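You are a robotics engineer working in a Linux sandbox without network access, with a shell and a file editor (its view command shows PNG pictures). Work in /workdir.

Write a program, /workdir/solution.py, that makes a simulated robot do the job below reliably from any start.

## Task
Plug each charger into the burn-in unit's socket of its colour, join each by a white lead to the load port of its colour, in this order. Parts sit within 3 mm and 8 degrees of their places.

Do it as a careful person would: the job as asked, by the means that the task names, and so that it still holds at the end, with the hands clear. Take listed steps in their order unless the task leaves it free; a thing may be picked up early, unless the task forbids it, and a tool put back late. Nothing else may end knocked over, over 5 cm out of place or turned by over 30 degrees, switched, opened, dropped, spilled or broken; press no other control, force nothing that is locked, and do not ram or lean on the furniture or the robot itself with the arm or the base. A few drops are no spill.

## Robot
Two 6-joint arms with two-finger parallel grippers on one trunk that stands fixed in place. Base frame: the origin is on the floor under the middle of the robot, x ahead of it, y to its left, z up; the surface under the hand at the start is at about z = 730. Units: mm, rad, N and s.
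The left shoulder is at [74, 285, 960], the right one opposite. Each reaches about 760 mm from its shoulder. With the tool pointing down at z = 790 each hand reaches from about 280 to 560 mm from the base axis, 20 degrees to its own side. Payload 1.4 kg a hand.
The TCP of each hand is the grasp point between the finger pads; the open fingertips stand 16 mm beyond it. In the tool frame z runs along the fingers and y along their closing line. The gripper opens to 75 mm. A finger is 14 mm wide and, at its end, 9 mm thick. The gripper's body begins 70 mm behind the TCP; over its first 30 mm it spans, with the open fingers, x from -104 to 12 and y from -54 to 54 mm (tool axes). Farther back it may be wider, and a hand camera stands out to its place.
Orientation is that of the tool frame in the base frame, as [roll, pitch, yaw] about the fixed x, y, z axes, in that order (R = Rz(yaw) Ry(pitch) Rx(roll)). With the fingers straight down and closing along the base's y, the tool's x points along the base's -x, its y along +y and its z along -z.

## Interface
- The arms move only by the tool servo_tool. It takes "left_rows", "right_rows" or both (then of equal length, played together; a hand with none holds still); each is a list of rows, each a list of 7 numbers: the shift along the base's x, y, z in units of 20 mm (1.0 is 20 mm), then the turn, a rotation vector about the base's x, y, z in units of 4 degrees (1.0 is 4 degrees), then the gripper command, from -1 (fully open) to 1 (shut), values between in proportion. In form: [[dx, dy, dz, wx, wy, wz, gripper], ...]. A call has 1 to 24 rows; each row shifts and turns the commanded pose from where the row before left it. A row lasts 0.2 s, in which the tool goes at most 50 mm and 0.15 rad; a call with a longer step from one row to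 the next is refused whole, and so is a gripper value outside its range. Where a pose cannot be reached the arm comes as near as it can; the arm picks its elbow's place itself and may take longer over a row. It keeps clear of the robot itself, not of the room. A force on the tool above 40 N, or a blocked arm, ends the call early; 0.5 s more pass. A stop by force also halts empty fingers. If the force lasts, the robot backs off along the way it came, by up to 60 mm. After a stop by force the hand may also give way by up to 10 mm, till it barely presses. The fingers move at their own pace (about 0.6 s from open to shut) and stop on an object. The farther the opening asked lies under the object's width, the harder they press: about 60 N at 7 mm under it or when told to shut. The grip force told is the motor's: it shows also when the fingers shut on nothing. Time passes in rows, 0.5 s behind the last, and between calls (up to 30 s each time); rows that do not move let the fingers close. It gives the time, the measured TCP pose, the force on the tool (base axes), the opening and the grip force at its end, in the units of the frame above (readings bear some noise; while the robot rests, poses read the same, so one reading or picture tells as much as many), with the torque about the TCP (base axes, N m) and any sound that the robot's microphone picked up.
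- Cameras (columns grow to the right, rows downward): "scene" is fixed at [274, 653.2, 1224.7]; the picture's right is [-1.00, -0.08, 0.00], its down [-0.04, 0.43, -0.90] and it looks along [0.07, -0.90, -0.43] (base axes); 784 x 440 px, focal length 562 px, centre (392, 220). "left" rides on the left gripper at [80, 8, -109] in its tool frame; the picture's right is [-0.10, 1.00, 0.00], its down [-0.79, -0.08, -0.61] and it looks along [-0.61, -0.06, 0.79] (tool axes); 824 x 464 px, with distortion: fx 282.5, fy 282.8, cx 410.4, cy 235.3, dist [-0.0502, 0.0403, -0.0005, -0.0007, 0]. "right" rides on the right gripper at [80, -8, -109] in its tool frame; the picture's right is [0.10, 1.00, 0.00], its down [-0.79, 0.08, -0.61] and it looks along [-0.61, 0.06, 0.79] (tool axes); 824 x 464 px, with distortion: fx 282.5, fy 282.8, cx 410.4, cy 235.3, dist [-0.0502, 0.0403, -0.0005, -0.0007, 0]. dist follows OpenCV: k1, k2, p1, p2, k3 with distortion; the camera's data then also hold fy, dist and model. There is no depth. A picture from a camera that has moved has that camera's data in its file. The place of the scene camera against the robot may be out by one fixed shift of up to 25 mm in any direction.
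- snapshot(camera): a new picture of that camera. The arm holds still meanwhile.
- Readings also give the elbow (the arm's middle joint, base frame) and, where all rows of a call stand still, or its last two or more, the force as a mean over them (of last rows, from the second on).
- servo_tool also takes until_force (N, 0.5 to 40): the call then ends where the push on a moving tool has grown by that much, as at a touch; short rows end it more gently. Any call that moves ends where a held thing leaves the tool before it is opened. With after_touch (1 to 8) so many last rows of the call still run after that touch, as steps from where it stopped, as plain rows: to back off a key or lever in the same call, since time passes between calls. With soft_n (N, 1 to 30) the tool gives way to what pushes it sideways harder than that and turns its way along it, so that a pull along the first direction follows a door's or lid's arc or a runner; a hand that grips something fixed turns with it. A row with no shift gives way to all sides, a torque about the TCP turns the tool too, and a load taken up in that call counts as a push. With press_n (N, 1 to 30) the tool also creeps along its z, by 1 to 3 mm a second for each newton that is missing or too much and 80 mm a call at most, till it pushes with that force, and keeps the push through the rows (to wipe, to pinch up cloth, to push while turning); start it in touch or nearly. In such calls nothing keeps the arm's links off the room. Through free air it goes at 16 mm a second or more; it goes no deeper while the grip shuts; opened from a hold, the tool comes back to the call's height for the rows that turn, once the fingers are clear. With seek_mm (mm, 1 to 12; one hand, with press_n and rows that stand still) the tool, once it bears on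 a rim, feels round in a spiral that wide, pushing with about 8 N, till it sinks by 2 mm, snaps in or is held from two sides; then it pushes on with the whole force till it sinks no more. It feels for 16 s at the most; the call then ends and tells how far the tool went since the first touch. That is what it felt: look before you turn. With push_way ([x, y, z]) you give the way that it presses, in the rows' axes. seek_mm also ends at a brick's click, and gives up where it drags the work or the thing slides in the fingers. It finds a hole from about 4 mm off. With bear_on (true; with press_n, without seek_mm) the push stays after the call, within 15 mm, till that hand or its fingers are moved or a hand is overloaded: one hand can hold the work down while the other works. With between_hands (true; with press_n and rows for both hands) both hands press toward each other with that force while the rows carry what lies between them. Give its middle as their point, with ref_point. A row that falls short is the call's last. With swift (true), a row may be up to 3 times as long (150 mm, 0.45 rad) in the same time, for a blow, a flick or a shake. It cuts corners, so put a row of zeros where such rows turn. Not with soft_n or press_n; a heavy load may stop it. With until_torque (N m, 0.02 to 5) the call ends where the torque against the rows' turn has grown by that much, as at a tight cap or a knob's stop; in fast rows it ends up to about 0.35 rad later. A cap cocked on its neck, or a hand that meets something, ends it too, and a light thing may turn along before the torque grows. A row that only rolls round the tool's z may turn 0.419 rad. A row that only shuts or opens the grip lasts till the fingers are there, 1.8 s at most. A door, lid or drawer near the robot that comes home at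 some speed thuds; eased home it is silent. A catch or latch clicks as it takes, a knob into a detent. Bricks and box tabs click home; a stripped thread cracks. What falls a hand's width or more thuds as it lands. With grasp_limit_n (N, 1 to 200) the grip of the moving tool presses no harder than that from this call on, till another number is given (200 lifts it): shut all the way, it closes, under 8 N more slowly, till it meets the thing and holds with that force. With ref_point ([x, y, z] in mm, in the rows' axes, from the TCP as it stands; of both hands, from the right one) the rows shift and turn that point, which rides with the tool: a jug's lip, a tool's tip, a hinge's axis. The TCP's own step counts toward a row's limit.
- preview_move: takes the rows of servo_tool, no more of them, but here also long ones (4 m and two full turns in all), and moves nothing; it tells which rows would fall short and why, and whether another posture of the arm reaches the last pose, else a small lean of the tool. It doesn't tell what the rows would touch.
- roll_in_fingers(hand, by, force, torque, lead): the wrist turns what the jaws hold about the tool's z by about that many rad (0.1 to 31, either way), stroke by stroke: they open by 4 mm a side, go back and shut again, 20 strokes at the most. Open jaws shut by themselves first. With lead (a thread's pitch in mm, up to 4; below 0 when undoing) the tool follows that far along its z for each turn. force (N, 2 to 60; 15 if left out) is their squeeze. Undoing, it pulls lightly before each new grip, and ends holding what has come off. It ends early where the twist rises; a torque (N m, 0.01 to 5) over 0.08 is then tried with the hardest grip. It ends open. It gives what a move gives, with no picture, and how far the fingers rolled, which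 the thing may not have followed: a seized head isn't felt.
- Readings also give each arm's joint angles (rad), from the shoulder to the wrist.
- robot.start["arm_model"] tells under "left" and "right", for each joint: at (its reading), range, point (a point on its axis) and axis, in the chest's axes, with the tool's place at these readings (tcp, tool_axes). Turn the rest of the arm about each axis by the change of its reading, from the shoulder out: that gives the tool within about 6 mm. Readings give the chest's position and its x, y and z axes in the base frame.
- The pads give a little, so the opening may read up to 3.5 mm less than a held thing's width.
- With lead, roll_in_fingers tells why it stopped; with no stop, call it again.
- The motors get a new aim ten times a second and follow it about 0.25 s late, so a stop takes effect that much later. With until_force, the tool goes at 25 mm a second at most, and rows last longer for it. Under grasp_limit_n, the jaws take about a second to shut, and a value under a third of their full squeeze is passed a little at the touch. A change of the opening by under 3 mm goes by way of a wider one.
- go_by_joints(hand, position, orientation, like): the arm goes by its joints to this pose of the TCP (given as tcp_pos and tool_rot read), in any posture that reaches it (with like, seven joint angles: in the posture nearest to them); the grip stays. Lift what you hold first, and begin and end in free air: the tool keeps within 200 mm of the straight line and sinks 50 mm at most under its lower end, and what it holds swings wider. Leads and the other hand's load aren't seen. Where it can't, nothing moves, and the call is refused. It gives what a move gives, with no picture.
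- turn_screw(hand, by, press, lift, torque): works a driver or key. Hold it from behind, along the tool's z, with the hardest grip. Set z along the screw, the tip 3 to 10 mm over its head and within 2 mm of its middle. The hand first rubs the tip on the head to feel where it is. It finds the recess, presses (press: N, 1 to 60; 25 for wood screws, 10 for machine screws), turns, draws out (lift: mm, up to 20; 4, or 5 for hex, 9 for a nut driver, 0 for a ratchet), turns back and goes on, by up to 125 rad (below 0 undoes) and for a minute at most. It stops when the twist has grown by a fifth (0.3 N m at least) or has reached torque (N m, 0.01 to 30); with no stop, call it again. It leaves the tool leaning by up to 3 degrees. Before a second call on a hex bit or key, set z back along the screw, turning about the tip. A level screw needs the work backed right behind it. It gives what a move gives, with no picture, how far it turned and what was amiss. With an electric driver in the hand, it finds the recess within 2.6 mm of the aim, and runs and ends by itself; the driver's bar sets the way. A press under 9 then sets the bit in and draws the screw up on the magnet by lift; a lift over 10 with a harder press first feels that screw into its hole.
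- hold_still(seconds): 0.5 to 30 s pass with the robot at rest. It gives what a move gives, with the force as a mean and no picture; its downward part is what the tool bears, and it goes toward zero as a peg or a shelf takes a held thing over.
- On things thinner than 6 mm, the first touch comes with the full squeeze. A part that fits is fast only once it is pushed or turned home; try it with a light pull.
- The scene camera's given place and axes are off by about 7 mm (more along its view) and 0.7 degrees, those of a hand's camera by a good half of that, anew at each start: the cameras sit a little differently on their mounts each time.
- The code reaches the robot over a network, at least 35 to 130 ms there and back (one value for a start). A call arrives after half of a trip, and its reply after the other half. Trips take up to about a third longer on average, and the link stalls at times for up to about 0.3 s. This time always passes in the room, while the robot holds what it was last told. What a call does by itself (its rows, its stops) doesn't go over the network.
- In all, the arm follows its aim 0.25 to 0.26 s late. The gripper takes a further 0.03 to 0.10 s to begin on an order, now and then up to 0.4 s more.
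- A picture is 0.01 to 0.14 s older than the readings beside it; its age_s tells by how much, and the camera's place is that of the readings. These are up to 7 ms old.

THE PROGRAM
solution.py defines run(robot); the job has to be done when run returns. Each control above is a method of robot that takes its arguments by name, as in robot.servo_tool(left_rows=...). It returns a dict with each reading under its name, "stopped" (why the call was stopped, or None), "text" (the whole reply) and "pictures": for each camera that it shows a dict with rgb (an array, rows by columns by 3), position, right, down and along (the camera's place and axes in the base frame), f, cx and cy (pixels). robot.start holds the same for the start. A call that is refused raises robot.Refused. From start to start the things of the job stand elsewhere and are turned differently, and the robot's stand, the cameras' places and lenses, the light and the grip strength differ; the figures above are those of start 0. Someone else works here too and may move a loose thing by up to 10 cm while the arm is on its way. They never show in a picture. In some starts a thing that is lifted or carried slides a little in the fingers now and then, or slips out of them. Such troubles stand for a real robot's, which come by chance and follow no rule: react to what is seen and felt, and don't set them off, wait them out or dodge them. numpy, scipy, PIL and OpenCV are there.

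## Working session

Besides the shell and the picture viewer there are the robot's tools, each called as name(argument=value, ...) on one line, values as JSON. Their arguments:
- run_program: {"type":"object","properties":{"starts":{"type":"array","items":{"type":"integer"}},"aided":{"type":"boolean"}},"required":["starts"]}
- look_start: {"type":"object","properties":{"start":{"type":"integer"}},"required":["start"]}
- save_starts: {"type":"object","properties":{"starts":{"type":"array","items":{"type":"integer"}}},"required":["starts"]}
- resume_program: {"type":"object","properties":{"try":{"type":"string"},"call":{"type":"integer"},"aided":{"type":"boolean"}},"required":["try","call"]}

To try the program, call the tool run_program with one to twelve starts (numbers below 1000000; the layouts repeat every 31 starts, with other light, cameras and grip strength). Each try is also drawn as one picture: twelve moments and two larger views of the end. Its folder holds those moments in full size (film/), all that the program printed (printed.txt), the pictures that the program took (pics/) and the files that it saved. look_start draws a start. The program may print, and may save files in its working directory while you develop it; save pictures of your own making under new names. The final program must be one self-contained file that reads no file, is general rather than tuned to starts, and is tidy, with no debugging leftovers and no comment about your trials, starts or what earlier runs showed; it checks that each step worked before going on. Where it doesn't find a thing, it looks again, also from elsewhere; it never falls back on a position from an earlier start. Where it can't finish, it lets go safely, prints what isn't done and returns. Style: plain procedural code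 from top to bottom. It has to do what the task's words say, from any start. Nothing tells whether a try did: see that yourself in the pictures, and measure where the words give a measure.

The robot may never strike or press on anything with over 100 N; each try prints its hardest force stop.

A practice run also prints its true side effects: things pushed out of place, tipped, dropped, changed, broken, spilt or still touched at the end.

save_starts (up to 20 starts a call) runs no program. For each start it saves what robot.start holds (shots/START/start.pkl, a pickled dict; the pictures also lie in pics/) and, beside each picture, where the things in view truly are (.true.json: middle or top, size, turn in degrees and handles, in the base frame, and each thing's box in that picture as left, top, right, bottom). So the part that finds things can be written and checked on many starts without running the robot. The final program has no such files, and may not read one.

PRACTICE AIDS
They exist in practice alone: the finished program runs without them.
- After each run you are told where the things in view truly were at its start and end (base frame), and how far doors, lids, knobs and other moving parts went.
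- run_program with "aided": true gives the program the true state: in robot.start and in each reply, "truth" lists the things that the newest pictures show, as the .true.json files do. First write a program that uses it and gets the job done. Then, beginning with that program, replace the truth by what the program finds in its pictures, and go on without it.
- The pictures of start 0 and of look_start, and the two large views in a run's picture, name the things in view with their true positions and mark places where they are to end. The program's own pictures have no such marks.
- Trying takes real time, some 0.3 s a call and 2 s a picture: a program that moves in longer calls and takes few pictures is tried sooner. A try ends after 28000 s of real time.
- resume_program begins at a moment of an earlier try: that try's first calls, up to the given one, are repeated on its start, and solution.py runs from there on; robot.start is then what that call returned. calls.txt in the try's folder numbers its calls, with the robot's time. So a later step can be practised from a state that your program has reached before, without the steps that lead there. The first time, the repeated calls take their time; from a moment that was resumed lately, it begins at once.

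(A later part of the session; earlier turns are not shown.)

```bash
cd /workdir; cat dev/ctl.py dev/rec.py
```

```text
# ---------------------------------------------------------------- arms

STIFFNESS = np.array([300, 300, 300, 300, 12, 12, 12]) * 1000.0
TRUNK_FRONT = 212.0
ERROR_SPREAD = np.array([1000, 1000, 1000, 0.3, 0.3, 2, 0.7, 0.7, 0.001, 1.5, 5, 5, 5])
FIX_SPREAD = np.array([2, 2, 2, 0.4, 0.4, 0.4])


def tool_pose(shift, tilt, yaw=0.0):
    """The tool with its fingers down, leaning ahead by tilt."""
    return pose(shift, (0, 0, yaw)) @ pose(turn=(0, 180 - tilt, 0))


def take_readings(arm, reply):
    name = arm["name"]
    arm["read"] = pose(reply[name + "_tcp_pos"])
    arm["read"][:3, :3] = Rotation.from_euler("xyz", reply[name + "_tool_rot"]).as_matrix()
    arm["opening"] = reply[name + "_grip_width"]
    arm["angles"] = np.degrees(reply[name + "_joint angles"])
    arm["heard"] += str(reply.get("heard", ""))
    arm["time"] = reply["time_s"]
    arm["force"] = np.array(reply[name + "_contact_force"])  #D


def new_arm(robot, name, plugged):
    arm = {"robot": robot, "name": name, "side": 1 if name == "left" else -1, "plugged": plugged,
           "grip": -1.0, "fixes": [], "errors": np.zeros(13), "miss": np.zeros(6),
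           "failed grasps": [], "roll": 0.0, "heard": ""}
    take_readings(arm, robot.start)
    arm["aim"] = arm["read"]
    return arm


def row_between(arm, start, goal):
    return np.r_[difference(goal, start) / (20, 20, 20, 4, 4, 4), arm["grip"]]


def follow(arm, goals, step=30.0, **options):
    """Lead the command through poses in the base frame; False if the arm was stopped or fell short."""
    rows = []
    for goal in goals:
        row = row_between(arm, arm["aim"], goal)
        n = int(1 + max(np.linalg.norm(row[:3]) * 20 / step, np.linalg.norm(row[3:6]) * 4 / 6))
        rows += [[*(row[:6] / n).tolist(), arm["grip"]]] * n
        arm["aim"] = goal
    for k in range(0, len(rows), 24):
        reply = arm["robot"].servo_tool(**{arm["name"] + "_rows": rows[k:k + 24]}, **options)
        take_readings(arm, reply)
        if reply["stopped"] or "out of reach" in reply["text"]:
            P_(arm["robot"].n, "   STOP", arm["name"], note(arm["robot"])[:200], arm["force"])  #D
            arm["aim"] = arm["read"]
            return False
    return True


def travel(arm, *goals, step=30.0):
    """Go from where the tool has got to through poses in the base frame, and come to rest at the last."""
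    arm["aim"] = arm["read"]
    return follow(arm, goals + goals[-1:] * 2, step)


def set_opening(arm, opening, wait=True):
    arm["grip"] = float(np.clip(1 - opening / 37.5, -1, 1))
    if wait:
        follow(arm, [arm["aim"]] * 2)


def holds(arm):
    return arm["grip"] == 1 and arm["opening"] > 0.8


def chain(arm, angles):
    """The tool's pose at these joint angles, and how it shifts and turns for a degree of each joint."""
    model = arm["robot"].start["arm_model"][arm["name"]]
    T, axes, points = np.eye(4), [], []
    for angle, at, point, axis in zip(angles, model["at"], model["point"], model["axis"]):
        axes.append(T[:3, :3] @ axis)
        points.append(apply(T, point))
        T = T @ pose(point, (angle - np.degrees(at)) * np.array(axis)) @ pose(-np.array(point))
    tool = pose(model["tcp"])
    tool[:3, :3] = np.transpose(model["tool_axes"])
    tool, axes[2] = T @ tool, np.zeros(3)  # The third of the seven joints that are told doesn't move.
    return tool, np.hstack([np.radians(np.cross(axes, tool[:3, 3] - points)), axes]).T


def to_unit(arm):
    """The learnt pose of the readings' frame in the unit's."""
    return pose(arm["errors"][:3], arm["errors"][3:6])


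def skew(arm, angles):
    """How the learnt offsets of the joints set the tool off from its reading, in its own axes."""
    return inv(chain(arm, angles)[0]) @ chain(arm, angles + arm["errors"][6:])[0]


def modelled(arm, angles, read):
    """Where the learnt errors put the tool in the unit's frame, and how it moves with each of them."""
    T = to_unit(arm) @ read @ skew(arm, angles)
    turns = np.vstack([np.radians(np.cross(np.eye(3), T[:3, 3] - arm["errors"][:3])).T, np.eye(3)])
    return T, np.hstack([np.eye(6, 3), turns, chain(arm, angles + arm["errors"][6:])[1]])


def learn_errors(arm, true):
    """Add a fix of the tool in the unit's frame, and refine the unit's place and the joints' offsets to explain all fixes."""
    arm["fixes"].append((arm["angles"], arm["read"], true))
    for robust in (0, 0, 1, 1) if len(arm["fixes"]) < 3 else (1, 1):
        weights, pull = np.diag(ERROR_SPREAD ** -2), -arm["errors"] / ERROR_SPREAD ** 2
        for angles, read, true in arm["fixes"]:
            T, J = modelled(arm, angles, read)
            J, miss = J / FIX_SPREAD[:, None], difference(true, T) / FIX_SPREAD
            trust = 1 / (1 + robust * miss @ miss / 12)
            weights, pull = weights + trust * J.T @ J, pull + trust * J.T @ miss
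        arm["doubt"] = np.linalg.inv(weights)
        arm["errors"] = arm["errors"] + arm["doubt"] @ pull


def in_unit(arm):
    """Where the tool truly is in the unit's frame."""
    return moved(to_unit(arm) @ arm["read"] @ skew(arm, arm["angles"]), arm["miss"])


def in_base(arm, T):
    """The reading at which the tool truly stands at a pose in the unit's frame."""
    goal, angles, scale = inv(to_unit(arm)) @ moved(T, -arm["miss"]), arm["angles"], np.repeat((1, 4), 3)
    shift = chain(arm, angles)[0] @ inv(arm["read"])
    for _ in range(8):
        tool, J = chain(arm, angles + arm["errors"][6:])
        J, miss = J * scale[:, None], difference(shift @ goal, tool) * scale
        step = np.linalg.solve(J.T @ J + 0.1 * np.eye(7), J.T @ miss)
        angles = angles + step / max(1, np.abs(step).max() / 25)
    return goal @ inv(skew(arm, angles))


def unit_place(arms):
    """Where the middle of the unit's face is in the base frame."""
    return in_base(arms["right"], tool_pose((0, 0, 0), 40))[:2, 3]


def go(arm, *goals, step=30.0):
    """Go through poses in the unit's frame and come to rest at the last."""
    return travel(arm, *[in_base(arm, goal) for goal in goals], step=step)


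def in_reach(arm, *goals):
    """Whether the arm gets through poses in the unit's frame, with some way to spare about the last."""
    park(arm["other"])
    last = goals[-1]
    spare = [pose((x, y, 0)) @ pose(last[:3, 3], (0, 0, turn)) @ pose(-last[:3, 3]) @ last
             for x, y, turn in ((10, -10 * arm["side"], 6), (-8, 0, -6))]
    poses = [arm["read"]] + [in_base(arm, goal) for goal in [*goals, *spare]]
    if any((T @ arm["mount"])[0, 3] < TRUNK_FRONT for T in poses[1:-2]):
        return False
    rows = [row_between(arm, a, b).tolist() for a, b in zip(poses, poses[1:])]
    try:
        return "every row is in reach" in arm["robot"].preview_move(**{arm["name"] + "_rows": rows})["text"]
    except arm["robot"].Refused:
        return False


def rise(arm):
    """Draw the hand up, clear of all that is on the table."""
    height = in_unit(arm)[2, 3] if arm["fixes"] else np.inf
    if height < 90:
        go(arm, raised(in_unit(arm), 95 - height))


def park(arm):
    goal = tool_pose((300, 330 * arm["side"], 970), 0)
    for _ in range(3):
        if np.linalg.norm(arm["read"][:3, 3] - goal[:3, 3]) > 25:
            rise(arm)
            travel(arm, goal)


def touch_down(arm, goal):
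    """Lower the hand to a pose in the unit's frame, the last of the way slowly, till it meets the table."""
    arm["aim"], goal = arm["read"], in_base(arm, goal)
    heights = np.r_[np.linspace(max(arm["read"][2, 3] - goal[2, 3], 5), 5, 5), np.arange(4.4, -6.5, -0.6)]
    follow(arm, [raised(goal, height) for height in heights], until_force=6)


def wound_up(arm, force, tip):
    """How far the command must lead the tool, in tool axes, for its soft joints to push with a force at a tip."""
    tool, J = chain(arm, arm["angles"])
    torques = np.degrees(J[:3].T @ force) + J[3:].T @ np.cross(tool[:3, :3] @ tip, force)
    return inv(tool) @ chain(arm, arm["angles"] + np.degrees(torques / STIFFNESS))[0]

# ---------------------------------------------------------------- looking

def photo(arm):
    pic = dict(arm["robot"].snapshot(camera=arm["name"])["pictures"][arm["name"]])
    add_layers(pic)
    return pic


def face_prior(arm):
    """The unit's pose in the camera's frame by the arm's readings, and by how much that may be out."""
    T, J = modelled(arm, arm["angles"], arm["read"])
    turn = np.sqrt(np.diag(J @ arm["doubt"] @ J.T))[3:]
    return inv(T @ arm["mount"]), np.r_[15, 15, 15, np.hypot(turn / 2, (0.5, 0.05, 1.2))]  # The readings tell the pitch best.


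def look(arm):
    """A picture, with the camera's pose in the unit's frame as the unit's face shows it."""
    pic = photo(arm)
    hide_hand(pic, inv(arm["mount"]), arm["opening"])
    camera = in_unit(arm) @ arm["mount"]
    searches = [((0, 0, 0), 1, (0,))] + [(shift, 5, range(-4, 5)) for shift in [(0, 0, 0), *10 * np.eye(3), *-10 * np.eye(3)]]
    T, share, enough = None, 0, 0.7 if holds(arm) else 0.85  # A held part hides some of the face.
    for shift, span, rolls in searches:
        start = slide_onto(pic, unit_outline, inv(pose(shift) @ camera), span, rolls)
        face = without(pic, start, arm["plugged"].values())
        for _ in range(2):
            start, agreed = fit(face, unit_outline, start, *face_prior(arm), (6, 4, 4, 3, 3, 2, 1.5))
            if T is None or agreed > share + 0.02:
                T, share = start, agreed
            if share > enough:
                break
        if share > enough:
            break
    if share > 0.8 and all(np.abs(arm["angles"] - fix[0]).max() > 7 for fix in arm["fixes"]):
        spread = (15, 15, 15, 2, 2 if camera[2, 3] > 75 else 0.05, 2)  # From low down the face hardly shows the pitch.
        learn_errors(arm, inv(fit(face, unit_outline, T, T, spread, (2, 1.5))[0]) @ inv(arm["mount"]))
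        T = fit(face, unit_outline, T, *face_prior(arm), (2, 1.5))[0]
    pic["fixed"] = share > 0.55
    if pic["fixed"]:
        arm["miss"] = difference(inv(T) @ inv(arm["mount"]), modelled(arm, arm["angles"], arm["read"])[0])
    pic["camera"] = in_unit(arm) @ arm["mount"]
    pic["note"] = "U%.2f %.1f" % (share, np.linalg.norm(inv(T)[:3, 3] - camera[:3, 3]))  #D
    return pic


def get_bearings(arm):
    """Find the unit, and where the camera truly sits on the hand; gives the picture, or None without the unit."""
    y, yaw = (40, -15) if arm["name"] == "left" else (-190, 0)
    for x, aside, z in ((380, 0, 890), (350, -60, 920), (400, 50, 880), (330, 0, 960)):
        travel(arm, tool_pose((x, y + aside, z), 50, yaw))
        pic = photo(arm)
        told = inv(told_camera(pic)) @ arm["read"]
        outline = finger_outline(arm["opening"])
        starts = [slide_onto(pic, outline, pose((0, 0, farther)) @ told, 5) for farther in range(-12, 13, 4)]
        T, fingers = best_of(fit(pic, outline, start, told, (8, 8, 8, 0.3, 0.3, 0.3), (4, 3, 2, 1.5, 1.5)) for start in starts)
        unit, share = search_unit(pic)
        P_("bearings %.2f %.2f" % (fingers, share), six(inv(T)))  #D
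        if share > 0.75 and fingers > 0.65:
            arm["mount"], pic["camera"] = inv(T), inv(unit)
            learn_errors(arm, inv(unit) @ T)
            return pic
    return None


def survey(arms, thorough):
    """Pictures of the table from above by the right hand's camera, from more places if thorough."""
    arm = arms["right"]
    park(arms["left"])
    rise(arm)
    set_opening(arm, 0, wait=False)
    places = [(330, 190, 130), (300, 90, 160), (330, 0, 130), (300, -110, 160), (330, -220, 130)]
    pics = []
    for x, y, z in places if thorough else places[1::2]:
        goal = tool_pose((x - unit_place(arms)[0], y, z), 10)
        if go(arm, goal) or go(arm, goal):
            pics.append(look(arm))
    P_(arm["robot"].n, "t=%d SURVEY" % arm["robot"].t, [p["note"] for p in pics])  #D
    return [pic for pic in pics if pic["fixed"]] or [look(arm)]

import pickle, time, os, traceback
np.set_printoptions(precision=1, suppress=True, linewidth=250)
class Rec:
    def __init__(s,robot):
        s.robot=robot; s.start=robot.start; s.Refused=robot.Refused; s.log=[]; s.n=0; s.t=0; s.moved=None; s.last=robot.start
    def __getattr__(s,name):
        f=getattr(s.robot,name)
        def call(**k):
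            r=f(**k); s.n+=1; s.last=r; s.t=r.get('time_s',s.t); s.moved=r if name=='servo_tool' else s.moved
            s.log.append((name,k,{a:(b if a!='pictures' else {c:{x:y for x,y in p.items() if x!='rgb'} for c,p in b.items()}) for a,b in r.items()}))
            if s.n>LIMIT[0]: raise SystemError('call limit')
            return r
        return call
LIMIT=[1200]
def save_state(name,rb,**k):
    arms=k['arms']; k['arms']={h:{x:y for x,y in a.items() if x not in('robot','other')} for h,a in arms.items()}
    pickle.dump(k,open(name+'.pkl','wb')); P_('STATE',name,'call',rb.n)
def load_state(f,rb):
    k=pickle.load(open(f,'rb'))
    for a in k['arms'].values(): a['robot']=rb
    A=k['arms']; A['left']['other'],A['right']['other']=A['right'],A['left']
    return k
work=run
def run(robot):
    rb=Rec(robot)
    try: work(rb)
    except Exception: P_(traceback.format_exc()); print('EXC')
    finally: pickle.dump((dict(rb.start,pictures=None),rb.log),open('log.pkl','wb')); P_('END',rb.n,rb.t)
LOG=[]
def P_(*a):
    if not LOG: LOG.append(open('out.txt','w'))
    print(*a,file=LOG[0],flush=True)
def note(rb):
    return ' | '.join(l for l in rb.moved['text'].split('\n') if not l.startswith(('left_','right_','chest','right joints','left joints','time_s')))
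NT=[0]
def show(table):
    NT[0]+=1
    pickle.dump(dict(table,lying=[{k:v for k,v in t.items() if k!='cables'} for t in table['lying']],pics=[{k:v for k,v in p.items() if k not in('layers','on mat')} for p in table['pics']],clutter=np.uint8(np.minimum(table['clutter'],255))),open('table%02d.pkl'%NT[0],'wb'))
    return '#%d '%NT[0]+' '.join('%s(%d,%d,%d)%d'%(t.get('colour',t['kind'])[:2],*t['pose'][:2,3],heading_of(t['pose']),100*t['share']) for t in sorted(table['lying'],key=lambda t:(t['kind']!='charger',-t['pose'][1,3])))
def truth_near(arm,T):
    ts=[t for t in arm['robot'].last.get('truth',[]) if 'lead' not in t['name']]
    if not ts: return ''
    p=in_base(arm,T@pose((-12,0,0)))[:3,3]; t=min(ts,key=lambda t:np.linalg.norm(t['centre']-p))
    return '%s%s y%s t%s'%(t['name'][:2],[int(v) for v in t['centre']],t.get('yaw',0)+90,t.get('tilt')) if np.linalg.norm(t['centre']-p)<45 else ''
```

```bash
cd /workdir; cat dev/find.py
```

```text
# ---------------------------------------------------------------- finding things on the table

MAP_CORNER = np.array([-380, -420])
MAP_POINTS = np.dstack(np.mgrid[0:380, 0:860]) + MAP_CORNER
MAP_X, MAP_Y = MAP_POINTS[..., 0], MAP_POINTS[..., 1]


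def top_view(pic, image, height):
    """An image laid onto a level plane: one cell a millimetre, rows along the unit's x, columns along its y."""
    points = apply(inv(pic["camera"]), np.dstack([MAP_POINTS, np.full(MAP_X.shape, height)]))
    pixels = project(pic, points)
    seen = in_view(pic, pixels) & (np.linalg.norm(points, axis=2) < np.minimum(2.2 * points[..., 2], 520))
    return sample(np.float32(image), pixels) * seen


def on_map(image, points):
    """Values of a map under points of the unit's frame."""
    cells = np.clip(np.round(points[..., :2] - MAP_CORNER), 0, np.subtract(MAP_X.shape, 1)).astype(int)
    return image[cells[..., 0], cells[..., 1]]


def paleness(pic):
    """From 0 on the mat to 1 on white things, whatever the light."""
    surround = cv2.medianBlur(np.uint8(pic["layers"]["bright"]), 61).astype(np.float32)
    return np.clip(pic["layers"]["white"] / np.clip(surround, 0.6 * pic["light"], 1.3 * pic["light"]) - 0.7, 0, 1)


def lying(kind, x, y, heading):
    return pose((x, y, SIZES[kind][1] / 2), (0, 0, heading))


def middle_of(thing):
    return apply(thing["pose"], (-LENGTHS[thing["kind"]] / 2, 0, 0))


def best_lying(pic, guesses):
    """Of several guesses at a lying thing, the one that fits the picture best, with its pose refined."""
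    results = []
    for guess in guesses:
        length = LENGTHS[guess["kind"]]
        expected = inv(pic["camera"]) @ guess["pose"] @ pose((length / 2, 0, 0))
        T, share = fit(pic, outline_of(guess, "off mat"), expected, expected, (15, 15, 0.7, 0.5, 0.5, 12), (6, 5, 4, 3, 2, 1.5))
        axis = project(pic, apply(T, np.linspace((-length - 20, 0, 0), (20, 0, 0), 20)))
        merit = share * (1 + in_view(pic, axis).mean()) / 2
        if guess["kind"] == "charger":  # Its white cap tells the back from the front.
            cap = project(pic, apply(T, np.linspace((1 - length, -8, 8.5), (1 - length, 8, 8.5), 9)))[None]
            low, high = (sample(pic["layers"][layer], cap) for layer in ("white", "bright"))
            merit += 0.5 * np.mean(np.clip((2 * low - high) / pic["light"], 0, 1) * in_view(pic, cap))
        results.append(dict(guess, pose=pic["camera"] @ T, share=share, merit=merit))
    return max(results, key=lambda thing: thing["merit"])


def plug_pattern(heading):
    """What a plug and the first of its cable look like from above, about the middle of its body."""
    x, y = np.moveaxis(np.dstack(np.mgrid[-36:37, -36:37]) @ pose(turn=(0, 0, heading))[:2, :2], 2, 0)
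    y = np.abs(y)
    body, cable = (np.abs(x) < 12) & (y < 5.5), (x < -13) & (x > -32) & (y < 2.5)
    around = (np.abs(x) < 12) & (y > 12) & (y < 16) | (x < -19) & (x > -32) & (y > 6) & (y < 11) | (x > 26) & (x < 34) & (y < 6)
    return np.float32(0.65 * body / body.sum() + 0.35 * cable / cable.sum() - 0.7 * around / around.sum())


def find_plugs(pic):
    """The plugs that lie in view."""
    pale = top_view(pic, paleness(pic), 7)
    matches = np.array([cv2.filter2D(pale, -1, plug_pattern(heading)) for heading in range(0, 360, 10)])
    best = matches.max(0)
    found = []
    for i, j in np.argwhere((best > 0.7) & (best == cv2.dilate(best, np.ones((13, 13)))) & (MAP_X < -12)):
        heading = 10 * np.argmax(matches[:, i, j])
        found.append(best_lying(pic, [{"kind": kind, "pose": lying(kind, *MAP_POINTS[i, j], heading)} for kind in PLUG_BODIES]))
    return found


def hue_offset(rgb, hue):
    hsv = cv2.cvtColor(np.float32(rgb), cv2.COLOR_RGB2HSV)
    return np.where(hsv[..., 1] > 0.2, np.abs((hsv[..., 0] - hue + 180) % 360 - 180), 180)


def find_chargers(pic, colour):
    """The chargers of a colour that lie in view."""
    patches = (top_view(pic, hue_offset(pic["rgb"], HUES[colour]) < 18, 14) > 0.5) & (MAP_X < -8) & (MAP_Y < UNIT_LEFT + 90)
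    patches = cv2.morphologyEx(np.uint8(patches), cv2.MORPH_OPEN, np.ones((9, 9)))
    stats, middles = cv2.connectedComponentsWithStats(patches)[2:]
    found = []
    for area, middle in zip(stats[1:, cv2.CC_STAT_AREA], middles[1:, ::-1] + MAP_CORNER):
        if 700 < area < 4000:
            found.append(best_lying(pic, [{"kind": "charger", "colour": colour, "pose": lying("charger", *middle, heading)}
                                          for heading in range(0, 360, 30)]))
            top = np.array([[(x, y, 10) for x in range(-34, -8, 4) for y in range(-9, 10, 3)]])
            pixels = project(pic, apply(inv(pic["camera"]) @ found[-1]["pose"], top))
            found[-1]["rgb"] = sample(pic["rgb"], pixels)[:, np.argsort(~in_view(pic, pixels)[0], kind="stable")[:25]]
    return found


def one_of_each(chargers, colours):
    """The chargers that best go with these colours, each given its colour."""
    offsets = np.reshape([np.median(hue_offset(thing["rgb"], HUES[colour])) for thing in chargers for colour in colours], (len(chargers), len(colours)))
    merits = np.reshape([thing["merit"] for thing in chargers], (-1, 1))
    pairs = zip(*linear_sum_assignment(np.minimum(offsets, 30) ** 2 - 500 * merits))
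    return [dict(chargers[i], colour=colours[j]) for i, j in pairs if offsets[i, j] < 22]


def bay_colours(pic):
    """The colour of each bay's panel, from left to right."""
    spots = np.array([[(0, y + across, up) for across in range(-60, 25, 3) for up in (39, 53)] for y in BAYS])
    pixels = project(pic, apply(inv(pic["camera"]), spots))
    rgb, seen = sample(pic["rgb"], pixels), in_view(pic, pixels)
    votes = np.array([np.sum((hue_offset(rgb, hue) < 16) & seen, 1) for hue in HUES.values()])
    return [list(HUES)[k] for k in linear_sum_assignment(votes.T, maximize=True)[1]]


def cable_tracks(pic, plug, shortest=175, longest=285):
    """Where smooth white tracks end that start at a plug, unless told of about a lead's length: x, y, heading and cost."""
    pale = cv2.GaussianBlur(top_view(pic, paleness(pic), 2), (0, 0), 1)
    eye = pic["camera"][:3, 3]
    behind = apply(plug, [(-PLUG_LENGTH - 6, 0, 0), (-PLUG_LENGTH - 10, 0, 0)]) - eye
    first, second = (eye + behind * (2 - eye[2]) / behind[:, 2:])[:, :2]
    tracks = np.array([[*second, np.arctan2(*(second - first)[::-1]), 0]])
    bends = np.radians([-28, -14, -6, 0, 6, 14, 28])
    ends = []
    for length in range(0, longest, 3):
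        bend = np.tile(bends, len(tracks))
        tracks = np.repeat(tracks, len(bends), 0)
        tracks[:, 2] += bend
        tracks[:, :2] += 3 * np.c_[np.cos(tracks[:, 2]), np.sin(tracks[:, 2])]
        tracks[:, 3] += 1 - np.minimum(on_map(pale, tracks) / 0.6, 1) + 4 * bend ** 2
        tracks = tracks[np.argsort(tracks[:, 3])]
        distinct = np.unique(np.round(tracks[:, :3] / (2, 2, 0.2)), axis=0, return_index=True)[1]
        tracks = tracks[np.sort(distinct)[:800]]
        if length > shortest:
            ends.append(tracks)
    return np.vstack(ends)


def lead_cost(tracks, plug):
    """How far the best of these tracks is from being a cable that runs into this lying plug."""
    apart = np.linalg.norm(tracks[:, :2] - apply(plug, (-PLUG_LENGTH - 10, 0, 0))[:2], axis=1)
    askew = 1 - np.cos(tracks[:, 2] - np.radians(heading_of(plug)))
    return np.min(tracks[:, 3] + np.maximum(apart - 3, 0) / 2 + 10 * askew)


def paint_thing(image, thing, margin, value):
    corners = apply(thing["pose"], box_of(thing["kind"], margin))
    paint(image, (corners[:, :2] - MAP_CORNER)[:, ::-1], value)


def height_map(table, leave_out):
    """How high things stand on the table, all but one."""
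    heights = table["clutter"].copy()
    for thing in sorted(table["lying"] + table["plugged"], key=lambda thing: thing["pose"][2, 3]):
        if thing is not leave_out:
            top = thing["pose"][2, 3] + SIZES[thing["kind"]][1] / 2
            paint_thing(heights, thing, 1, top)
            if thing["kind"] != "charger":
                tail = apply(thing["pose"], PLUG_TAIL)[:, :2]
                if sum(other["colour"] == thing.get("colour") for other in table["plugged"]) == 3:
                    tail = np.vstack([tail, tail * (0, 1) - (130, 0)])  # A joined lead arches out from its sockets.
                paint(heights, (tail - MAP_CORNER)[:, ::-1], top - 2)
    return heights


def read_table(pics, colours, plugged):
    """What pictures from above show: the lying things, the bare mat and the height of whatever else is there."""
    found = []
    pics = [without(pic, inv(pic["camera"]), plugged) for pic in pics]
    for pic in pics:
        finds = find_plugs(pic) + [thing for colour in colours for thing in find_chargers(pic, colour)]
        finds = [thing for thing in finds if thing["share"] > 0.4 and thing["merit"] > (0.8 if "colour" in thing else 0.55)]
        cables = top_view(without(pic, inv(pic["camera"]), finds), paleness(pic), 2) > 0.6
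        found += [dict(thing, cables=cables) for thing in finds]
    things = []
    for thing in sorted(found, key=lambda t: -t["merit"]):
        others = things + [part for part in plugged if part["kind"] == "charger"]
        apart = [np.linalg.norm((middle_of(thing) - middle_of(other))[:2]) / SIZES[other["kind"]][0] for other in others]
        if min(apart, default=1) > 0.75:
            things.append(thing)
    chargers = one_of_each([thing for thing in things if thing["kind"] == "charger"], colours)
    things = chargers + [thing for thing in things if thing["kind"] != "charger"]
    seen = np.any([top_view(pic, pic["clear"], 0) > 0.5 for pic in pics], 0)
    bare = np.any([cv2.erode(top_view(pic, pic["on mat"], 0), np.ones((5, 5))) > 0.5 for pic in pics], 0)
    beside = (MAP_Y > UNIT_LEFT) | (MAP_Y < UNIT_RIGHT)
    bulky = cv2.morphologyEx(np.uint8(seen & ~bare & beside), cv2.MORPH_OPEN, np.ones((25, 25)))
    for thing in things:
        bulky[np.linalg.norm(MAP_POINTS - middle_of(thing)[:2], axis=2) < 40] = 0
    clutter = bulky * (30 + cv2.distanceTransform(bulky, cv2.DIST_L2, 3))
    clutter[-1, ~beside[-1]] = UNIT_TOP
    table = {"pics": pics, "lying": things, "plugged": plugged, "bare": bare, "clutter": clutter}
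    P_("  table", show(table))  #D
    return table


def free_places(table, thing, near, least_x, keep_clear):
    """A few places with room for a thing and the fingers, best first, none before the sockets at keep_clear."""
    kind, bare = thing["kind"], np.uint8(table["bare"])
    paint_thing(bare, dict(thing, pose=thing["pose"] @ pose((TIPS[kind], 0, 0))), 6, 1)
    paint_thing(bare, thing, 9, 1)
    bare[height_map(table, thing) > 0] = 0
    cost = np.linalg.norm((MAP_POINTS - near) * (1.5, 1), axis=2) + np.linalg.norm(MAP_POINTS - thing["pose"][:2, 3], axis=2) / 4
    for aside, ahead, penalty in ((21, 12, 50), (14, 6, 100), (4, 2, np.inf)):
        left, behind = int(SIZES[kind][0] / 2 + aside), int(LENGTHS[kind] + 4)
        kernel = np.ones((behind + int(TIPS[kind] + ahead), 2 * left))
        cost[cv2.erode(bare, kernel, anchor=(left, behind)) == 0] += penalty
    cost[(MAP_X < least_x) | (MAP_X > -28) | (MAP_Y > UNIT_LEFT - 22) | (MAP_Y < UNIT_RIGHT)] = np.inf
    for y in keep_clear:
        cost[(np.abs(MAP_Y - y) < 52) & (MAP_X > -105)] = np.inf
    places = []
    while len(places) < 6 and np.isfinite(cost.min()):
        places.append((cost.min(), MAP_POINTS.reshape(-1, 2)[np.argmin(cost)]))
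        cost[np.linalg.norm(MAP_POINTS - places[-1][1], axis=2) < 35] = np.inf
    return places
```

```bash
cd /workdir; cat dev/vis.py
```

```text
import cv2
import numpy as np
from scipy.optimize import linear_sum_assignment
from scipy.spatial.transform import Rotation

# ---------------------------------------------------------------- poses

def pose(shift=(0, 0, 0), turn=(0, 0, 0)):
    """A 4 x 4 pose from a shift (mm) and a rotation vector (degrees)."""
    T = np.eye(4)
    T[:3, :3] = Rotation.from_rotvec(np.array(turn, float), degrees=True).as_matrix()
    T[:3, 3] = shift
    return T


def inv(T):
    return np.linalg.inv(T)


def apply(T, points):
    return np.asarray(points, float) @ T[:3, :3].T + T[:3, 3]


def six(T):
    """Shift and rotation vector of a pose, as six numbers."""
    return np.r_[T[:3, 3], Rotation.from_matrix(T[:3, :3]).as_rotvec(degrees=True)]


def difference(A, B):
    """The shift and the turn, in the outer frame's axes, that bring pose B onto pose A."""
    return np.r_[A[:3, 3] - B[:3, 3], six(A @ inv(B))[3:]]


def moved(T, by):
    return pose(T[:3, 3] + by[:3], by[3:]) @ pose(-T[:3, 3]) @ T


def raised(T, height):
    return pose((0, 0, height)) @ T


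def heading_of(T):
    return np.degrees(np.arctan2(T[1, 0], T[0, 0]))


def unit_length(v):
    return v / np.maximum(np.linalg.norm(v, axis=-1, keepdims=True), 1e-9)

# ---------------------------------------------------------------- pictures

def project(pic, points):
    """Pixels of points given in the camera's frame."""
    z = np.maximum(points[..., 2], 5.0)
    x, y = np.clip(points[..., 0] / z, -3, 3), np.clip(points[..., 1] / z, -3, 3)
    k1, k2, p1, p2, k3 = pic["dist"]
    r2 = x * x + y * y
    radial = 1 + r2 * (k1 + r2 * (k2 + r2 * k3))
    u = x * radial + 2 * p1 * x * y + p2 * (r2 + 2 * x * x)
    v = y * radial + p1 * (r2 + 2 * y * y) + 2 * p2 * x * y
    return np.stack([pic["f"] * u + pic["cx"] - 0.5, pic["fy"] * v + pic["cy"] - 0.5], -1)


def rays(pic, pixels):
    """Directions of sight through pixels, in the camera's frame."""
    lens = np.array([[pic["f"], 0, pic["cx"] - 0.5], [0, pic["fy"], pic["cy"] - 0.5], [0, 0, 1]])
    flat = cv2.undistortPoints(np.array(pixels, float).reshape(-1, 1, 2), lens, np.array(pic["dist"], float))
    return np.c_[flat.reshape(-1, 2), np.ones(len(flat))]


def sample(image, pixels):
    """Values of an image at a two-dimensional array of pixels."""
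    pixels = pixels.astype(np.float32)
    return cv2.remap(image, pixels[..., 0], pixels[..., 1], cv2.INTER_CUBIC, borderMode=cv2.BORDER_REPLICATE)


def in_view(pic, pixels):
    """Which pixels lie in the picture and aren't hidden by the hand."""
    rows, columns = pic["clear"].shape
    u, v = np.moveaxis(np.clip(np.round(pixels), 0, (columns - 1, rows - 1)).astype(int), -1, 0)
    return pic["clear"][v, u]


def add_layers(pic):
    """Grey images in each of which one kind of surface stands out bright."""
    rgb = cv2.GaussianBlur(pic["rgb"].astype(np.float32), (0, 0), 0.6)
    r, g, b = cv2.split(rgb)
    low, high = np.minimum(np.minimum(r, g), b), np.maximum(np.maximum(r, g), b)
    mat = np.median(r[:150] / (g[:150] + 1))
    pic["light"] = np.median(high[:150]) + 1
    pic["on mat"] = (r < (mat + 1) / 2 * g) & (b < g)
    pic["layers"] = {"white": low, "off mat": 2 * np.maximum(r - mat * g, 0), "bright": high, "dark": -high,
                     "yellow": r - b, "orange": r - b, "pink": r - g, "purple": b - g, "blue": b - g}
    pic["clear"] = np.pad(np.ones(np.subtract(g.shape, 6), bool), 3)


def paint(image, pixels, value):
    cv2.fillConvexPoly(image, cv2.convexHull(np.round(pixels).astype(np.int32)), float(value))


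def hide(pic, bodies):
    """Mark what convex bodies cover; their corners are in the camera's frame."""
    hidden = np.zeros(pic["clear"].shape, np.uint8)
    for corners in bodies:
        paint(hidden, project(pic, corners), 1)
    pic["clear"] = pic["clear"] & (cv2.dilate(hidden, np.ones((3, 3))) == 0)


def hide_hand(pic, tool, opening):
    fingers = [(part + (0, opening / 2, 0)) * (1, side, 1) for part in (FINGERTIP, FINGER_ROOT) for side in (-1, 1)]
    hide(pic, [apply(tool, corners) for corners in fingers + [PALM]])

# ---------------------------------------------------------------- outlines

def rectangle(x, y, z, width, height, corner, steps, hole=False):
    """Points on the level and the upright sides of a rectangle across x, so many mm apart, and their outward directions."""
    points, outward = [], []
    for side in (-1, 1):
        for length, step, along, out in ((width, steps[0], (0, 1, 0), (0, 0, side * height / 2)),
                                         (height, steps[1], (0, 0, 1), (0, side * width / 2, 0))):
            n = max(2, round((length - 2 * corner) / step))
            t = ((np.arange(n) + 0.5) / n - 0.5) * (length - 2 * corner)
            points.append(np.add((x, y, z), out) + np.outer(t, along))
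            outward.append(np.tile(np.sign(out), (n, 1)))
    return np.vstack(points), np.vstack(outward) * (-1.0 if hole else 1.0)


def flat_edges(pic, T, points, outward):
    """Edges that are drawn on a face across x: their points and their outward directions in the picture."""
    here = project(pic, apply(T, points))
    along = project(pic, apply(T, points + 0.1 * np.cross(outward, (1, 0, 0)))) - here
    out = project(pic, apply(T, points + 0.1 * outward)) - here
    normals = unit_length(along[:, ::-1] * (1, -1))
    return points, normals * np.sign(np.sum(normals * out, 1))[:, None]


def silhouette(pic, T, vertices, step=1.5):
    """The outline of a convex body: its points and their outward directions in the picture."""
    pixels = project(pic, apply(T, vertices))
    ring = cv2.convexHull(pixels.astype(np.float32), returnPoints=False).ravel()
    sides = np.roll(pixels[ring], -1, 0) - pixels[ring]
    lengths = np.linalg.norm(sides, axis=1)
    ends = np.cumsum(lengths)
    at = np.linspace(0, ends[-1], int(np.clip(ends[-1] / step, 12, 300)), endpoint=False)
    k = np.searchsorted(ends, at, side="right")
    rest = ((ends[k] - at) / lengths[k])[:, None]
    points = vertices[ring[k]] * rest + vertices[np.roll(ring, -1)[k]] * (1 - rest)
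    return points, unit_length(sides[k][:, ::-1] * (1, -1))


def rounded_body(rings, width, height, corner):
    """Vertices of a body along x with a rounded cross-section; rings holds (x, inset)."""
    angles = np.radians(np.linspace(0, 90, 7 if corner > 4 else 4))
    vertices = []
    for x, inset in rings:
        radius = max(corner - inset, 0.0)
        y = width / 2 - inset - radius + radius * np.cos(angles)
        z = height / 2 - inset - radius + radius * np.sin(angles)
        vertices += [np.c_[np.full(len(y), x), sy * y, sz * z] for sy in (-1, 1) for sz in (-1, 1)]
    return np.vstack(vertices)


def find_edges(pic, layer, pixels, normals, reach):
    """For each outline point: how far out the layer drops most steeply, and by how much per pixel."""
    steps = np.arange(-reach - 1, reach + 1.01, 0.5)
    profile = sample(pic["layers"][layer], pixels[:, None] + steps[:, None] * normals[:, None])
    drop = profile[:, :-2] - profile[:, 2:]
    peak = (drop[:, 1:-1] >= drop[:, :-2]) & (drop[:, 1:-1] > drop[:, 2:])
    steps = steps[2:-2]
    merit = drop[:, 1:-1] * peak * (1 - 0.5 * (steps / reach) ** 2)
    if layer in ("white", "off mat"):
        merit = merit / (profile[:, 4:] + 10)
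    k = np.argmax(merit, axis=1)
    i = np.arange(len(k))
    before, top, after = drop[i, k], drop[i, k + 1], drop[i, k + 2]
    between = np.clip(0.5 * (before - after) / np.minimum(before - 2 * top + after, -1e-6), -1, 1)
    return steps[k] + 0.5 * between, top * peak[i, k] * in_view(pic, pixels)


def fit(pic, outline, T, expected, spread, reaches=(4, 3, 2, 1.5)):
    """Refine the pose T of a thing in the camera's frame till its outline lies on the picture's edges.

    The thing is expected at a pose, give or take spread (mm and degrees, in its own axes).
    Returns the pose and the share of the outline that agrees with the picture.
    """
    nudges = [pose(v[:3], v[3:]) for v in 0.01 * np.eye(6)]
    spread = np.array(spread, float)
    for reach in reaches:
        points, normals, targets, weights, shown = [], [], [], [], 0
        for layer, X, N in outline(pic, T):
            if len(X):
                pixels = project(pic, apply(T, X))
                shift, drop = find_edges(pic, layer, pixels, N, reach)
                shown += in_view(pic, pixels).sum()
                points.append(X), normals.append(N), targets.append(pixels + shift[:, None] * N)
                weights.append(np.clip((drop - 2.5) / 6, 0, 1))
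        X, N, target, weight = np.vstack(points), np.vstack(normals), np.vstack(targets), np.concatenate(weights)
        for scale in (reach / 2, reach / 4, max(reach / 6, 0.35)):
            pixels = project(pic, apply(T, X))
            miss = np.sum((target - pixels) * N, 1)
            J = np.stack([np.sum((project(pic, apply(T @ d, X)) - pixels) * N, 1) / 0.01 for d in nudges], 1)
            w = weight / (1 + (miss / scale) ** 2) ** 2
            step = np.linalg.solve(J.T @ (J * w[:, None]) + np.diag(spread ** -2),
                                   J.T @ (w * miss) - six(inv(expected) @ T) / spread ** 2)
            T = T @ pose(step[:3], step[3:])
    return T, np.sum(weight * (np.abs(miss) < 0.7)) / max(shown, 30)


def best_of(fits):
    return max(fits, key=lambda result: result[1])

# ---------------------------------------------------------------- the things' shapes

BAY_PITCH = 104.0
LOAD_OFFSET = -48.1
PORT_HEIGHT = 26.7
UNIT_LEFT, UNIT_RIGHT, UNIT_TOP = 250.5, -286.7, 74.3
BAYS = [(2 - k) * BAY_PITCH for k in range(5)]
HUES = {"orange": 26, "yellow": 50, "blue": 218, "purple": 276, "pink": 342}
CHARGER_LENGTH = 44.1
PLUG_LENGTH = 25.0
SIZES = {"charger": (38.0, 20.0), "wide": (17.0, 11.0), "narrow": (13.0, 10.0)}
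LENGTHS = {"charger": CHARGER_LENGTH, "wide": PLUG_LENGTH, "narrow": PLUG_LENGTH}
TIPS = {"charger": 16.0, "wide": 9.0, "narrow": 6.5}


def joined(pieces):
    return np.vstack([p[0] for p in pieces]), np.vstack([p[1] for p in pieces])


PLATE_EDGES = joined([edge for y in BAYS for edge in (
    rectangle(0, y, PORT_HEIGHT, 46.4, 26.5, 4.5, (4, 3)), rectangle(0, y + LOAD_OFFSET, PORT_HEIGHT, 20.5, 16.2, 3, (3, 3)),
    rectangle(0, y - 6.35, PORT_HEIGHT, 2.7, 7.6, 1, (3, 3), True), rectangle(0, y + 6.35, PORT_HEIGHT, 2.7, 7.6, 1, (3, 3), True),
    rectangle(0, y + LOAD_OFFSET, PORT_HEIGHT, 9.65, 3.6, 1.2, (2, 2), True))]
    + [(np.array([(0, y, UNIT_TOP) for y in range(-284, 250, 7)]), np.tile((0, 0, -1.0), (77, 1)))])
PANEL_EDGES = joined([rectangle(0, y - 18.1, PORT_HEIGHT + 4.15, 96.2, 52.0, 5, (7, 2.5)) for y in BAYS]
                     + [(np.linspace((0, y, 45), (0, y, 70), 12), np.tile((0, -np.sign(y), 0), (12, 1))) for y in (UNIT_LEFT, UNIT_RIGHT)])
CHARGER_BODY = rounded_body([(0, 2), (-0.6, 0.6), (-2, 0), (3 - CHARGER_LENGTH, 0)], 39.1, 20.1, 10.05)
CHARGER_CAP = rounded_body([(3 - CHARGER_LENGTH, 1.3), (0.5 - CHARGER_LENGTH, 1.3), (-CHARGER_LENGTH, 1.8)], 39.1, 20.1, 10.05)
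CHARGER_PORT = rectangle(-CHARGER_LENGTH, 0, 0, 13.0, 5.3, 0.7, (0.7, 0.7), True)
PLUG_RINGS = [(0, 1.5), (-0.45, 0.45), (-1.5, 0), (1.5 - PLUG_LENGTH, 0), (0.45 - PLUG_LENGTH, 0.45), (-PLUG_LENGTH, 1.5)]
PLUG_BODIES = {kind: rounded_body(PLUG_RINGS, *SIZES[kind], 1.5) for kind in ("wide", "narrow")}
PLUG_TIPS = {"wide": rounded_body([(0, 0), (8.6, 0)], 11.8, 4.5, 0.3), "narrow": rounded_body([(0, 0), (6.4, 0)], 8.2, 2.5, 1.2)}
PLUG_TAIL = rounded_body([(-PLUG_LENGTH, 0), (-PLUG_LENGTH - 10, 0.9)], 7, 7, 3.5)
FINGERTIP = np.array([(6, 0, 16), (6, 2.6, 16), (-6, 0, 16), (-6, 2.6, 16), (-25, 0, -8), (7.5, 0, -8), (7.5, 6, -8)])
FINGER_ROOT = np.array([(-25, 0, -8), (7.5, 0, -8), (7.5, 8, -8), (10, 22, -45), (12, 22, -72), (12, 0, -72), (-71, 0, -60)])
PALM = np.array([(x, y, z) for x, z in ((11, -70), (21, -115), (-20, -70)) for y in (-37, 37)])


def box_of(kind, margin=0.0):
    """The corners of a part's body, whose front is at x = 0."""
    y, z = np.divide(SIZES[kind], 2) + margin
    return np.array([(x, sy * y, sz * z) for x in (margin, -LENGTHS[kind] - margin) for sy in (-1, 1) for sz in (-1, 1)])


def without(pic, unit, parts):
    """The picture less what some parts cover; unit is the unit's pose in the camera's frame."""
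    rest = dict(pic)
    hide(rest, [apply(unit @ part["pose"], box_of(part["kind"], 1.5)) for part in parts])
    return rest


def unit_outline(pic, T):
    return [("white", *flat_edges(pic, T, *PLATE_EDGES)), ("bright", *flat_edges(pic, T, *PANEL_EDGES))]


def charger_outline(colour):
    def outline(pic, T):
        X, N = silhouette(pic, T, CHARGER_BODY)
        body = X[:, 0] > 3.5 - CHARGER_LENGTH
        if inv(T)[0, 3] > -CHARGER_LENGTH - 10:
            return [(colour, X, N)]
        Y, M = silhouette(pic, T, CHARGER_CAP)
        cap = Y[:, 0] < 0.6 - CHARGER_LENGTH
        return [(colour, X[body], N[body]), ("white", Y[cap], M[cap]), ("white", *flat_edges(pic, T, *CHARGER_PORT))]
    return outline


def plug_outline(kind, layer):
    def outline(pic, T):
        pieces = [silhouette(pic, T, body, 1.2) for body in (PLUG_BODIES[kind], PLUG_TIPS[kind], PLUG_TAIL)]
        pixels = [project(pic, apply(T, X)) for X, N in pieces]
        edges = []
        for k, (X, N) in enumerate(pieces):
            free = X[:, 0] > -PLUG_LENGTH - 8
            for j in {0, 1, 2} - {k}:
                outside = np.max(pixels[k] @ pieces[j][1].T - np.sum(pixels[j] * pieces[j][1], 1), axis=1)
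                free &= outside > (1 if k else -0.7)
            edges.append((X[free], N[free]))
        return [(layer, *joined(edges))]
    return outline


def outline_of(thing, layer="white"):
    return charger_outline(thing["colour"]) if thing["kind"] == "charger" else plug_outline(thing["kind"], layer)


def finger_outline(opening):
    def outline(pic, T):
        edges = [silhouette(pic, T, (FINGERTIP + (0, opening / 2, 0)) * (1, side, 1), 0.7) for side in (-1, 1)]
        return [("dark", X[X[:, 2] > -5], N[X[:, 2] > -5]) for X, N in edges]
    return outline


def slide_onto(pic, outline, T, span, rolls=(0,)):
    """Swing a pose about the camera, by up to span degrees, to where its outline meets the most edges."""
    swings = np.arange(-span, span + 0.1, 0.5)
    turns = np.array([(a, b, c) for a in swings for b in swings for c in rolls])
    score = -0.1 * np.sum(turns ** 2, 1)
    for layer, X, N in outline(pic, T):
        pixels = project(pic, apply(T, X))
        seen = in_view(pic, pixels)
        if seen.any():
            per_degree = np.array([project(pic, apply(pose(turn=axis) @ T, X[seen])) - pixels[seen] for axis in np.eye(3)])
            spots, image = pixels[seen] + np.tensordot(turns, per_degree, 1), pic["layers"][layer]
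            score += np.clip(sample(image, spots - 1.6 * N[seen]) - sample(image, spots + 1.6 * N[seen]), -10, 20).sum(1)
    return pose(turn=turns[np.argmax(score)]) @ T


def told_camera(pic):
    """The camera's pose in the base frame, as the robot tells it."""
    T = pose(pic["position"])
    T[:3, :3] = Rotation.from_matrix(np.column_stack([pic["right"], pic["down"], pic["along"]])).as_matrix()
    return T


def socket_plates(pic, facing):
    """Middles, in the camera's frame, of the pale plates that show two slots."""
    found = []
    for level in np.geomspace(30, 220, 14):
        contours, tree = cv2.findContours(np.uint8(pic["layers"]["white"] > level), cv2.RETR_CCOMP, cv2.CHAIN_APPROX_NONE)
        holes = np.bincount(tree[0][:, 3] + 1, minlength=len(contours) + 1)[1:] if contours else []
        for k in np.flatnonzero(np.equal(holes, 2)):
            sight = rays(pic, contours[k])
            hull = cv2.convexHull(np.float32(sight[:, :2]))
            area = cv2.contourArea(np.float32(sight[:, :2]))
            if area * pic["f"] ** 2 > 200 and area > 0.9 * cv2.contourArea(hull):
                m = cv2.moments(hull)
                ray = np.array([m["m10"] / m["m00"], m["m01"] / m["m00"], 1])
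                place = ray * np.sqrt(1130 * abs(ray @ facing) / area)
                if all(np.linalg.norm(place - other) > 40 for other in found):
                    found.append(place)
    return found


def search_unit(pic):
    """The unit's pose in the camera's frame, found without knowing where it stands, and how well it fits."""
    ahead, left, up = told_camera(pic)[:3, :3]
    plates = sorted(socket_plates(pic, ahead), key=lambda p: -p @ left)
    best = (None, 0.0)
    for k, first in enumerate(plates):
        for last in plates[k + 1:]:
            apart = np.linalg.norm(first - last) / BAY_PITCH
            bays = round(apart)
            y = unit_length(first - last)
            if not 1 <= bays <= 4 or abs(apart / bays - 1) > 0.12 or y @ left < 0.85:
                continue
            T = np.eye(4)
            x = unit_length(np.cross(y, up))
            T[:3, :3] = np.column_stack([x, y, np.cross(x, y)])
            for bay in BAYS[:5 - bays]:
                T[:3, 3] = first * bays / apart - T[:3, :3] @ (0, bay, PORT_HEIGHT)
                best = best_of([best, fit(pic, unit_outline, T, T, (30, 30, 30, 5, 5, 8), (5, 3, 2, 1.5))])
    return best
```

```bash
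cd /workdir; cat dev/tv.py; ls runs/019_start19/*.pkl | head -30; grep -n "table\|costs" runs/019_start19/out.txt | cut -c1-260 | head -40
```

```text
import sys
exec(open('/workdir/dev/dv.py').read())
run=sys.argv[1]; ims=[]
for n in map(int,sys.argv[2].split(',')):
    T=table_of(run,n)
    acc=np.zeros(MAP_X.shape+(3,)); w=np.zeros(MAP_X.shape)
    for p in T['pics']:
        seen=top_view(p,p['clear'],4)>0.5
        d=np.linalg.norm(MAP_POINTS-p['camera'][:2,3],axis=2)
        ww=seen*np.exp(-d/12.)
        acc+=np.dstack([top_view(p,p['rgb'][...,k],4) for k in (2,1,0)])*ww[...,None]; w+=ww
    im=(255*(np.clip(acc/np.maximum(w,1e-30)[...,None],0,255)/255)**0.7).astype('u1')
    im=cv2.resize(im,None,fx=2,fy=2)
    for t in T['lying']+T['plugged']:
        c=apply(t['pose'],box_of(t['kind']))[:,:2]
        cv2.polylines(im,[cv2.convexHull(np.int32((c-MAP_CORNER)[:,::-1]*2))],True,(0,0,255) if t['kind']=='wide' else (255,255,0),1)
    im=im[::-1,::-1][:660,280:1560].copy(); im=cv2.resize(im,None,fx=0.6,fy=0.6,interpolation=cv2.INTER_AREA); cv2.putText(im,'#%d'%n,(5,20),0,0.7,(0,255,255),2); ims.append(im)
while len(ims)%2: ims.append(0*ims[0])
cv2.imwrite('/workdir/dev/m.png',np.vstack([np.hstack(ims[i:i+2]) for i in range(0,len(ims),2)]))
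runs/019_start19/log.pkl
runs/019_start19/table01.pkl
runs/019_start19/table02.pkl
runs/019_start19/table03.pkl
runs/019_start19/table04.pkl
runs/019_start19/table05.pkl
runs/019_start19/table06.pkl
runs/019_start19/table07.pkl
runs/019_start19/table08.pkl
runs/019_start19/table09.pkl
runs/019_start19/table10.pkl
runs/019_start19/table11.pkl
2:  table #1 wi(-112,227,-36)77 na(-136,191,-36)84 wi(-156,131,3)95 na(-151,93,3)87 wi(-139,-5,-15)98 na(-150,-42,-16)92 wi(-162,-116,-17)89 na(-174,-156,-16)94 na(-114,-262,0)64
3:  costs [[3.2, 15.9, 20.0, 20.0, 20.0], [20.0, 20.0, 3.1, 20.0, 20.0], [20.0, 20.0, 20.0, 2.9, 20.0], [20.0, 3.2, 20.0, 20.0, 20.0], [20.0, 20.0, 20.0, 20.0, 4.6]]
20:  table #2 wi(-111,228,-36)83 na(-135,193,-36)89 wi(-155,132,3)92 na(-150,94,2)84 wi(-138,-4,-15)92 na(-150,-45,-16)83 wi(-161,-117,-17)96 na(-174,-153,-17)91
21:  costs [[13.0, 20.0, 20.0, 20.0], [4.5, 20.0, 20.0, 20.0], [20.0, 20.0, 2.8, 20.0], [20.0, 2.7, 20.0, 20.0], [20.0, 20.0, 20.0, 4.0]]
41:  table #3 wi(-111,228,-36)79 na(-135,193,-36)83 wi(-153,146,-1)62 wi(-154,130,3)91 na(-149,96,1)80 na(-154,88,6)93 wi(-137,5,-20)66 wi(-137,-6,-15)93 na(-148,-35,-19)79 na(-152,-47,-14)86 wi(-161,-108,-20)61 wi(-160,-121,-16)89 na(-173,-150,-21)65 na(-172,
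48:  table #4 wi(-110,228,-37)78 na(-134,194,-36)89 wi(-154,133,2)95 na(-150,90,5)93 wi(-138,-1,-15)95 na(-149,-45,-15)88 wi(-161,-116,-17)94 na(-174,-154,-18)92
49:  costs [[13.5, 20.0, 20.0, 20.0], [20.0, 20.0, 2.4, 20.0], [20.0, 2.3, 20.0, 20.0], [2.9, 20.0, 20.0, 20.0], [20.0, 20.0, 20.0, 3.0]]
57:  table #5 wi(-111,228,-36)81 na(-135,193,-36)88 wi(-155,132,3)95 na(-152,90,5)94 wi(-138,-3,-15)92 na(-151,-44,-16)94 wi(-162,-115,-17)92 na(-174,-153,-17)100
58:  costs [[13.0, 20.0, 20.0, 20.0], [20.0, 20.0, 2.4, 20.0], [20.0, 2.4, 20.0, 20.0], [2.5, 20.0, 20.0, 20.0], [20.0, 20.0, 20.0, 3.3]]
66:  table #6 wi(-111,228,-35)86 na(-135,193,-35)80 wi(-155,132,3)97 na(-152,91,4)92 wi(-139,-3,-15)92 na(-151,-44,-16)94 wi(-162,-115,-17)96 na(-175,-154,-16)94
67:  costs [[13.9, 20.0, 20.0, 20.0], [20.0, 20.0, 2.4, 20.0], [2.5, 20.0, 20.0, 20.0], [20.0, 2.5, 20.0, 20.0], [20.0, 20.0, 20.0, 3.4]]
75:  table #7 wi(-111,228,-36)81 na(-135,193,-36)88 wi(-155,132,3)97 na(-151,92,2)93 wi(-138,-3,-15)95 na(-151,-43,-16)91 wi(-162,-115,-17)93 na(-174,-154,-18)93
76:  costs [[13.0, 20.0, 20.0, 20.0], [20.0, 20.0, 2.4, 20.0], [20.0, 2.3, 20.0, 20.0], [2.5, 20.0, 20.0, 20.0], [20.0, 20.0, 20.0, 3.3]]
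84:  table #8 wi(-111,228,-35)84 na(-135,193,-35)78 wi(-155,132,2)98 na(-152,90,4)94 wi(-139,-3,-16)96 na(-151,-43,-17)95 wi(-162,-115,-17)92 na(-175,-154,-16)96
85:  costs [[13.6, 20.0, 20.0, 20.0], [20.0, 20.0, 2.5, 20.0], [20.0, 2.5, 20.0, 20.0], [2.5, 20.0, 20.0, 20.0], [20.0, 20.0, 20.0, 3.2]]
93:  table #9 wi(-114,229,-34)96 na(-135,193,-35)87 wi(-155,132,3)94 na(-153,91,4)94 wi(-138,-3,-16)98 na(-150,-41,-16)92 wi(-162,-115,-17)93 na(-175,-153,-18)96
94:  costs [[13.7, 20.0, 20.0, 20.0], [20.0, 2.7, 20.0, 20.0], [20.0, 20.0, 2.4, 20.0], [3.0, 20.0, 20.0, 20.0], [20.0, 20.0, 20.0, 3.1]]
102:  table #10 wi(-112,228,-35)92 na(-135,193,-35)86 wi(-155,132,3)95 na(-153,91,4)96 wi(-138,-1,-16)94 na(-151,-43,-17)92 wi(-163,-115,-17)96 na(-175,-154,-16)96
103:  costs [[14.1, 20.0, 20.0, 20.0], [2.8, 20.0, 20.0, 20.0], [20.0, 20.0, 2.3, 20.0], [20.0, 2.6, 20.0, 20.0], [20.0, 20.0, 20.0, 3.2]]
111:  table #11 wi(-110,228,-34)81 na(-135,193,-36)91 wi(-155,132,3)95 na(-154,90,4)94 wi(-138,-3,-15)98 na(-150,-44,-15)86 wi(-162,-115,-17)93 na(-175,-153,-18)92 na(-114,-275,-32)55
112:  costs [[3.7, 14.0, 20.0, 20.0, 20.0], [20.0, 20.0, 2.8, 20.0, 20.0], [20.0, 20.0, 20.0, 2.4, 20.0], [20.0, 2.2, 20.0, 20.0, 20.0], [20.0, 20.0, 20.0, 20.0, 3.0]]
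```

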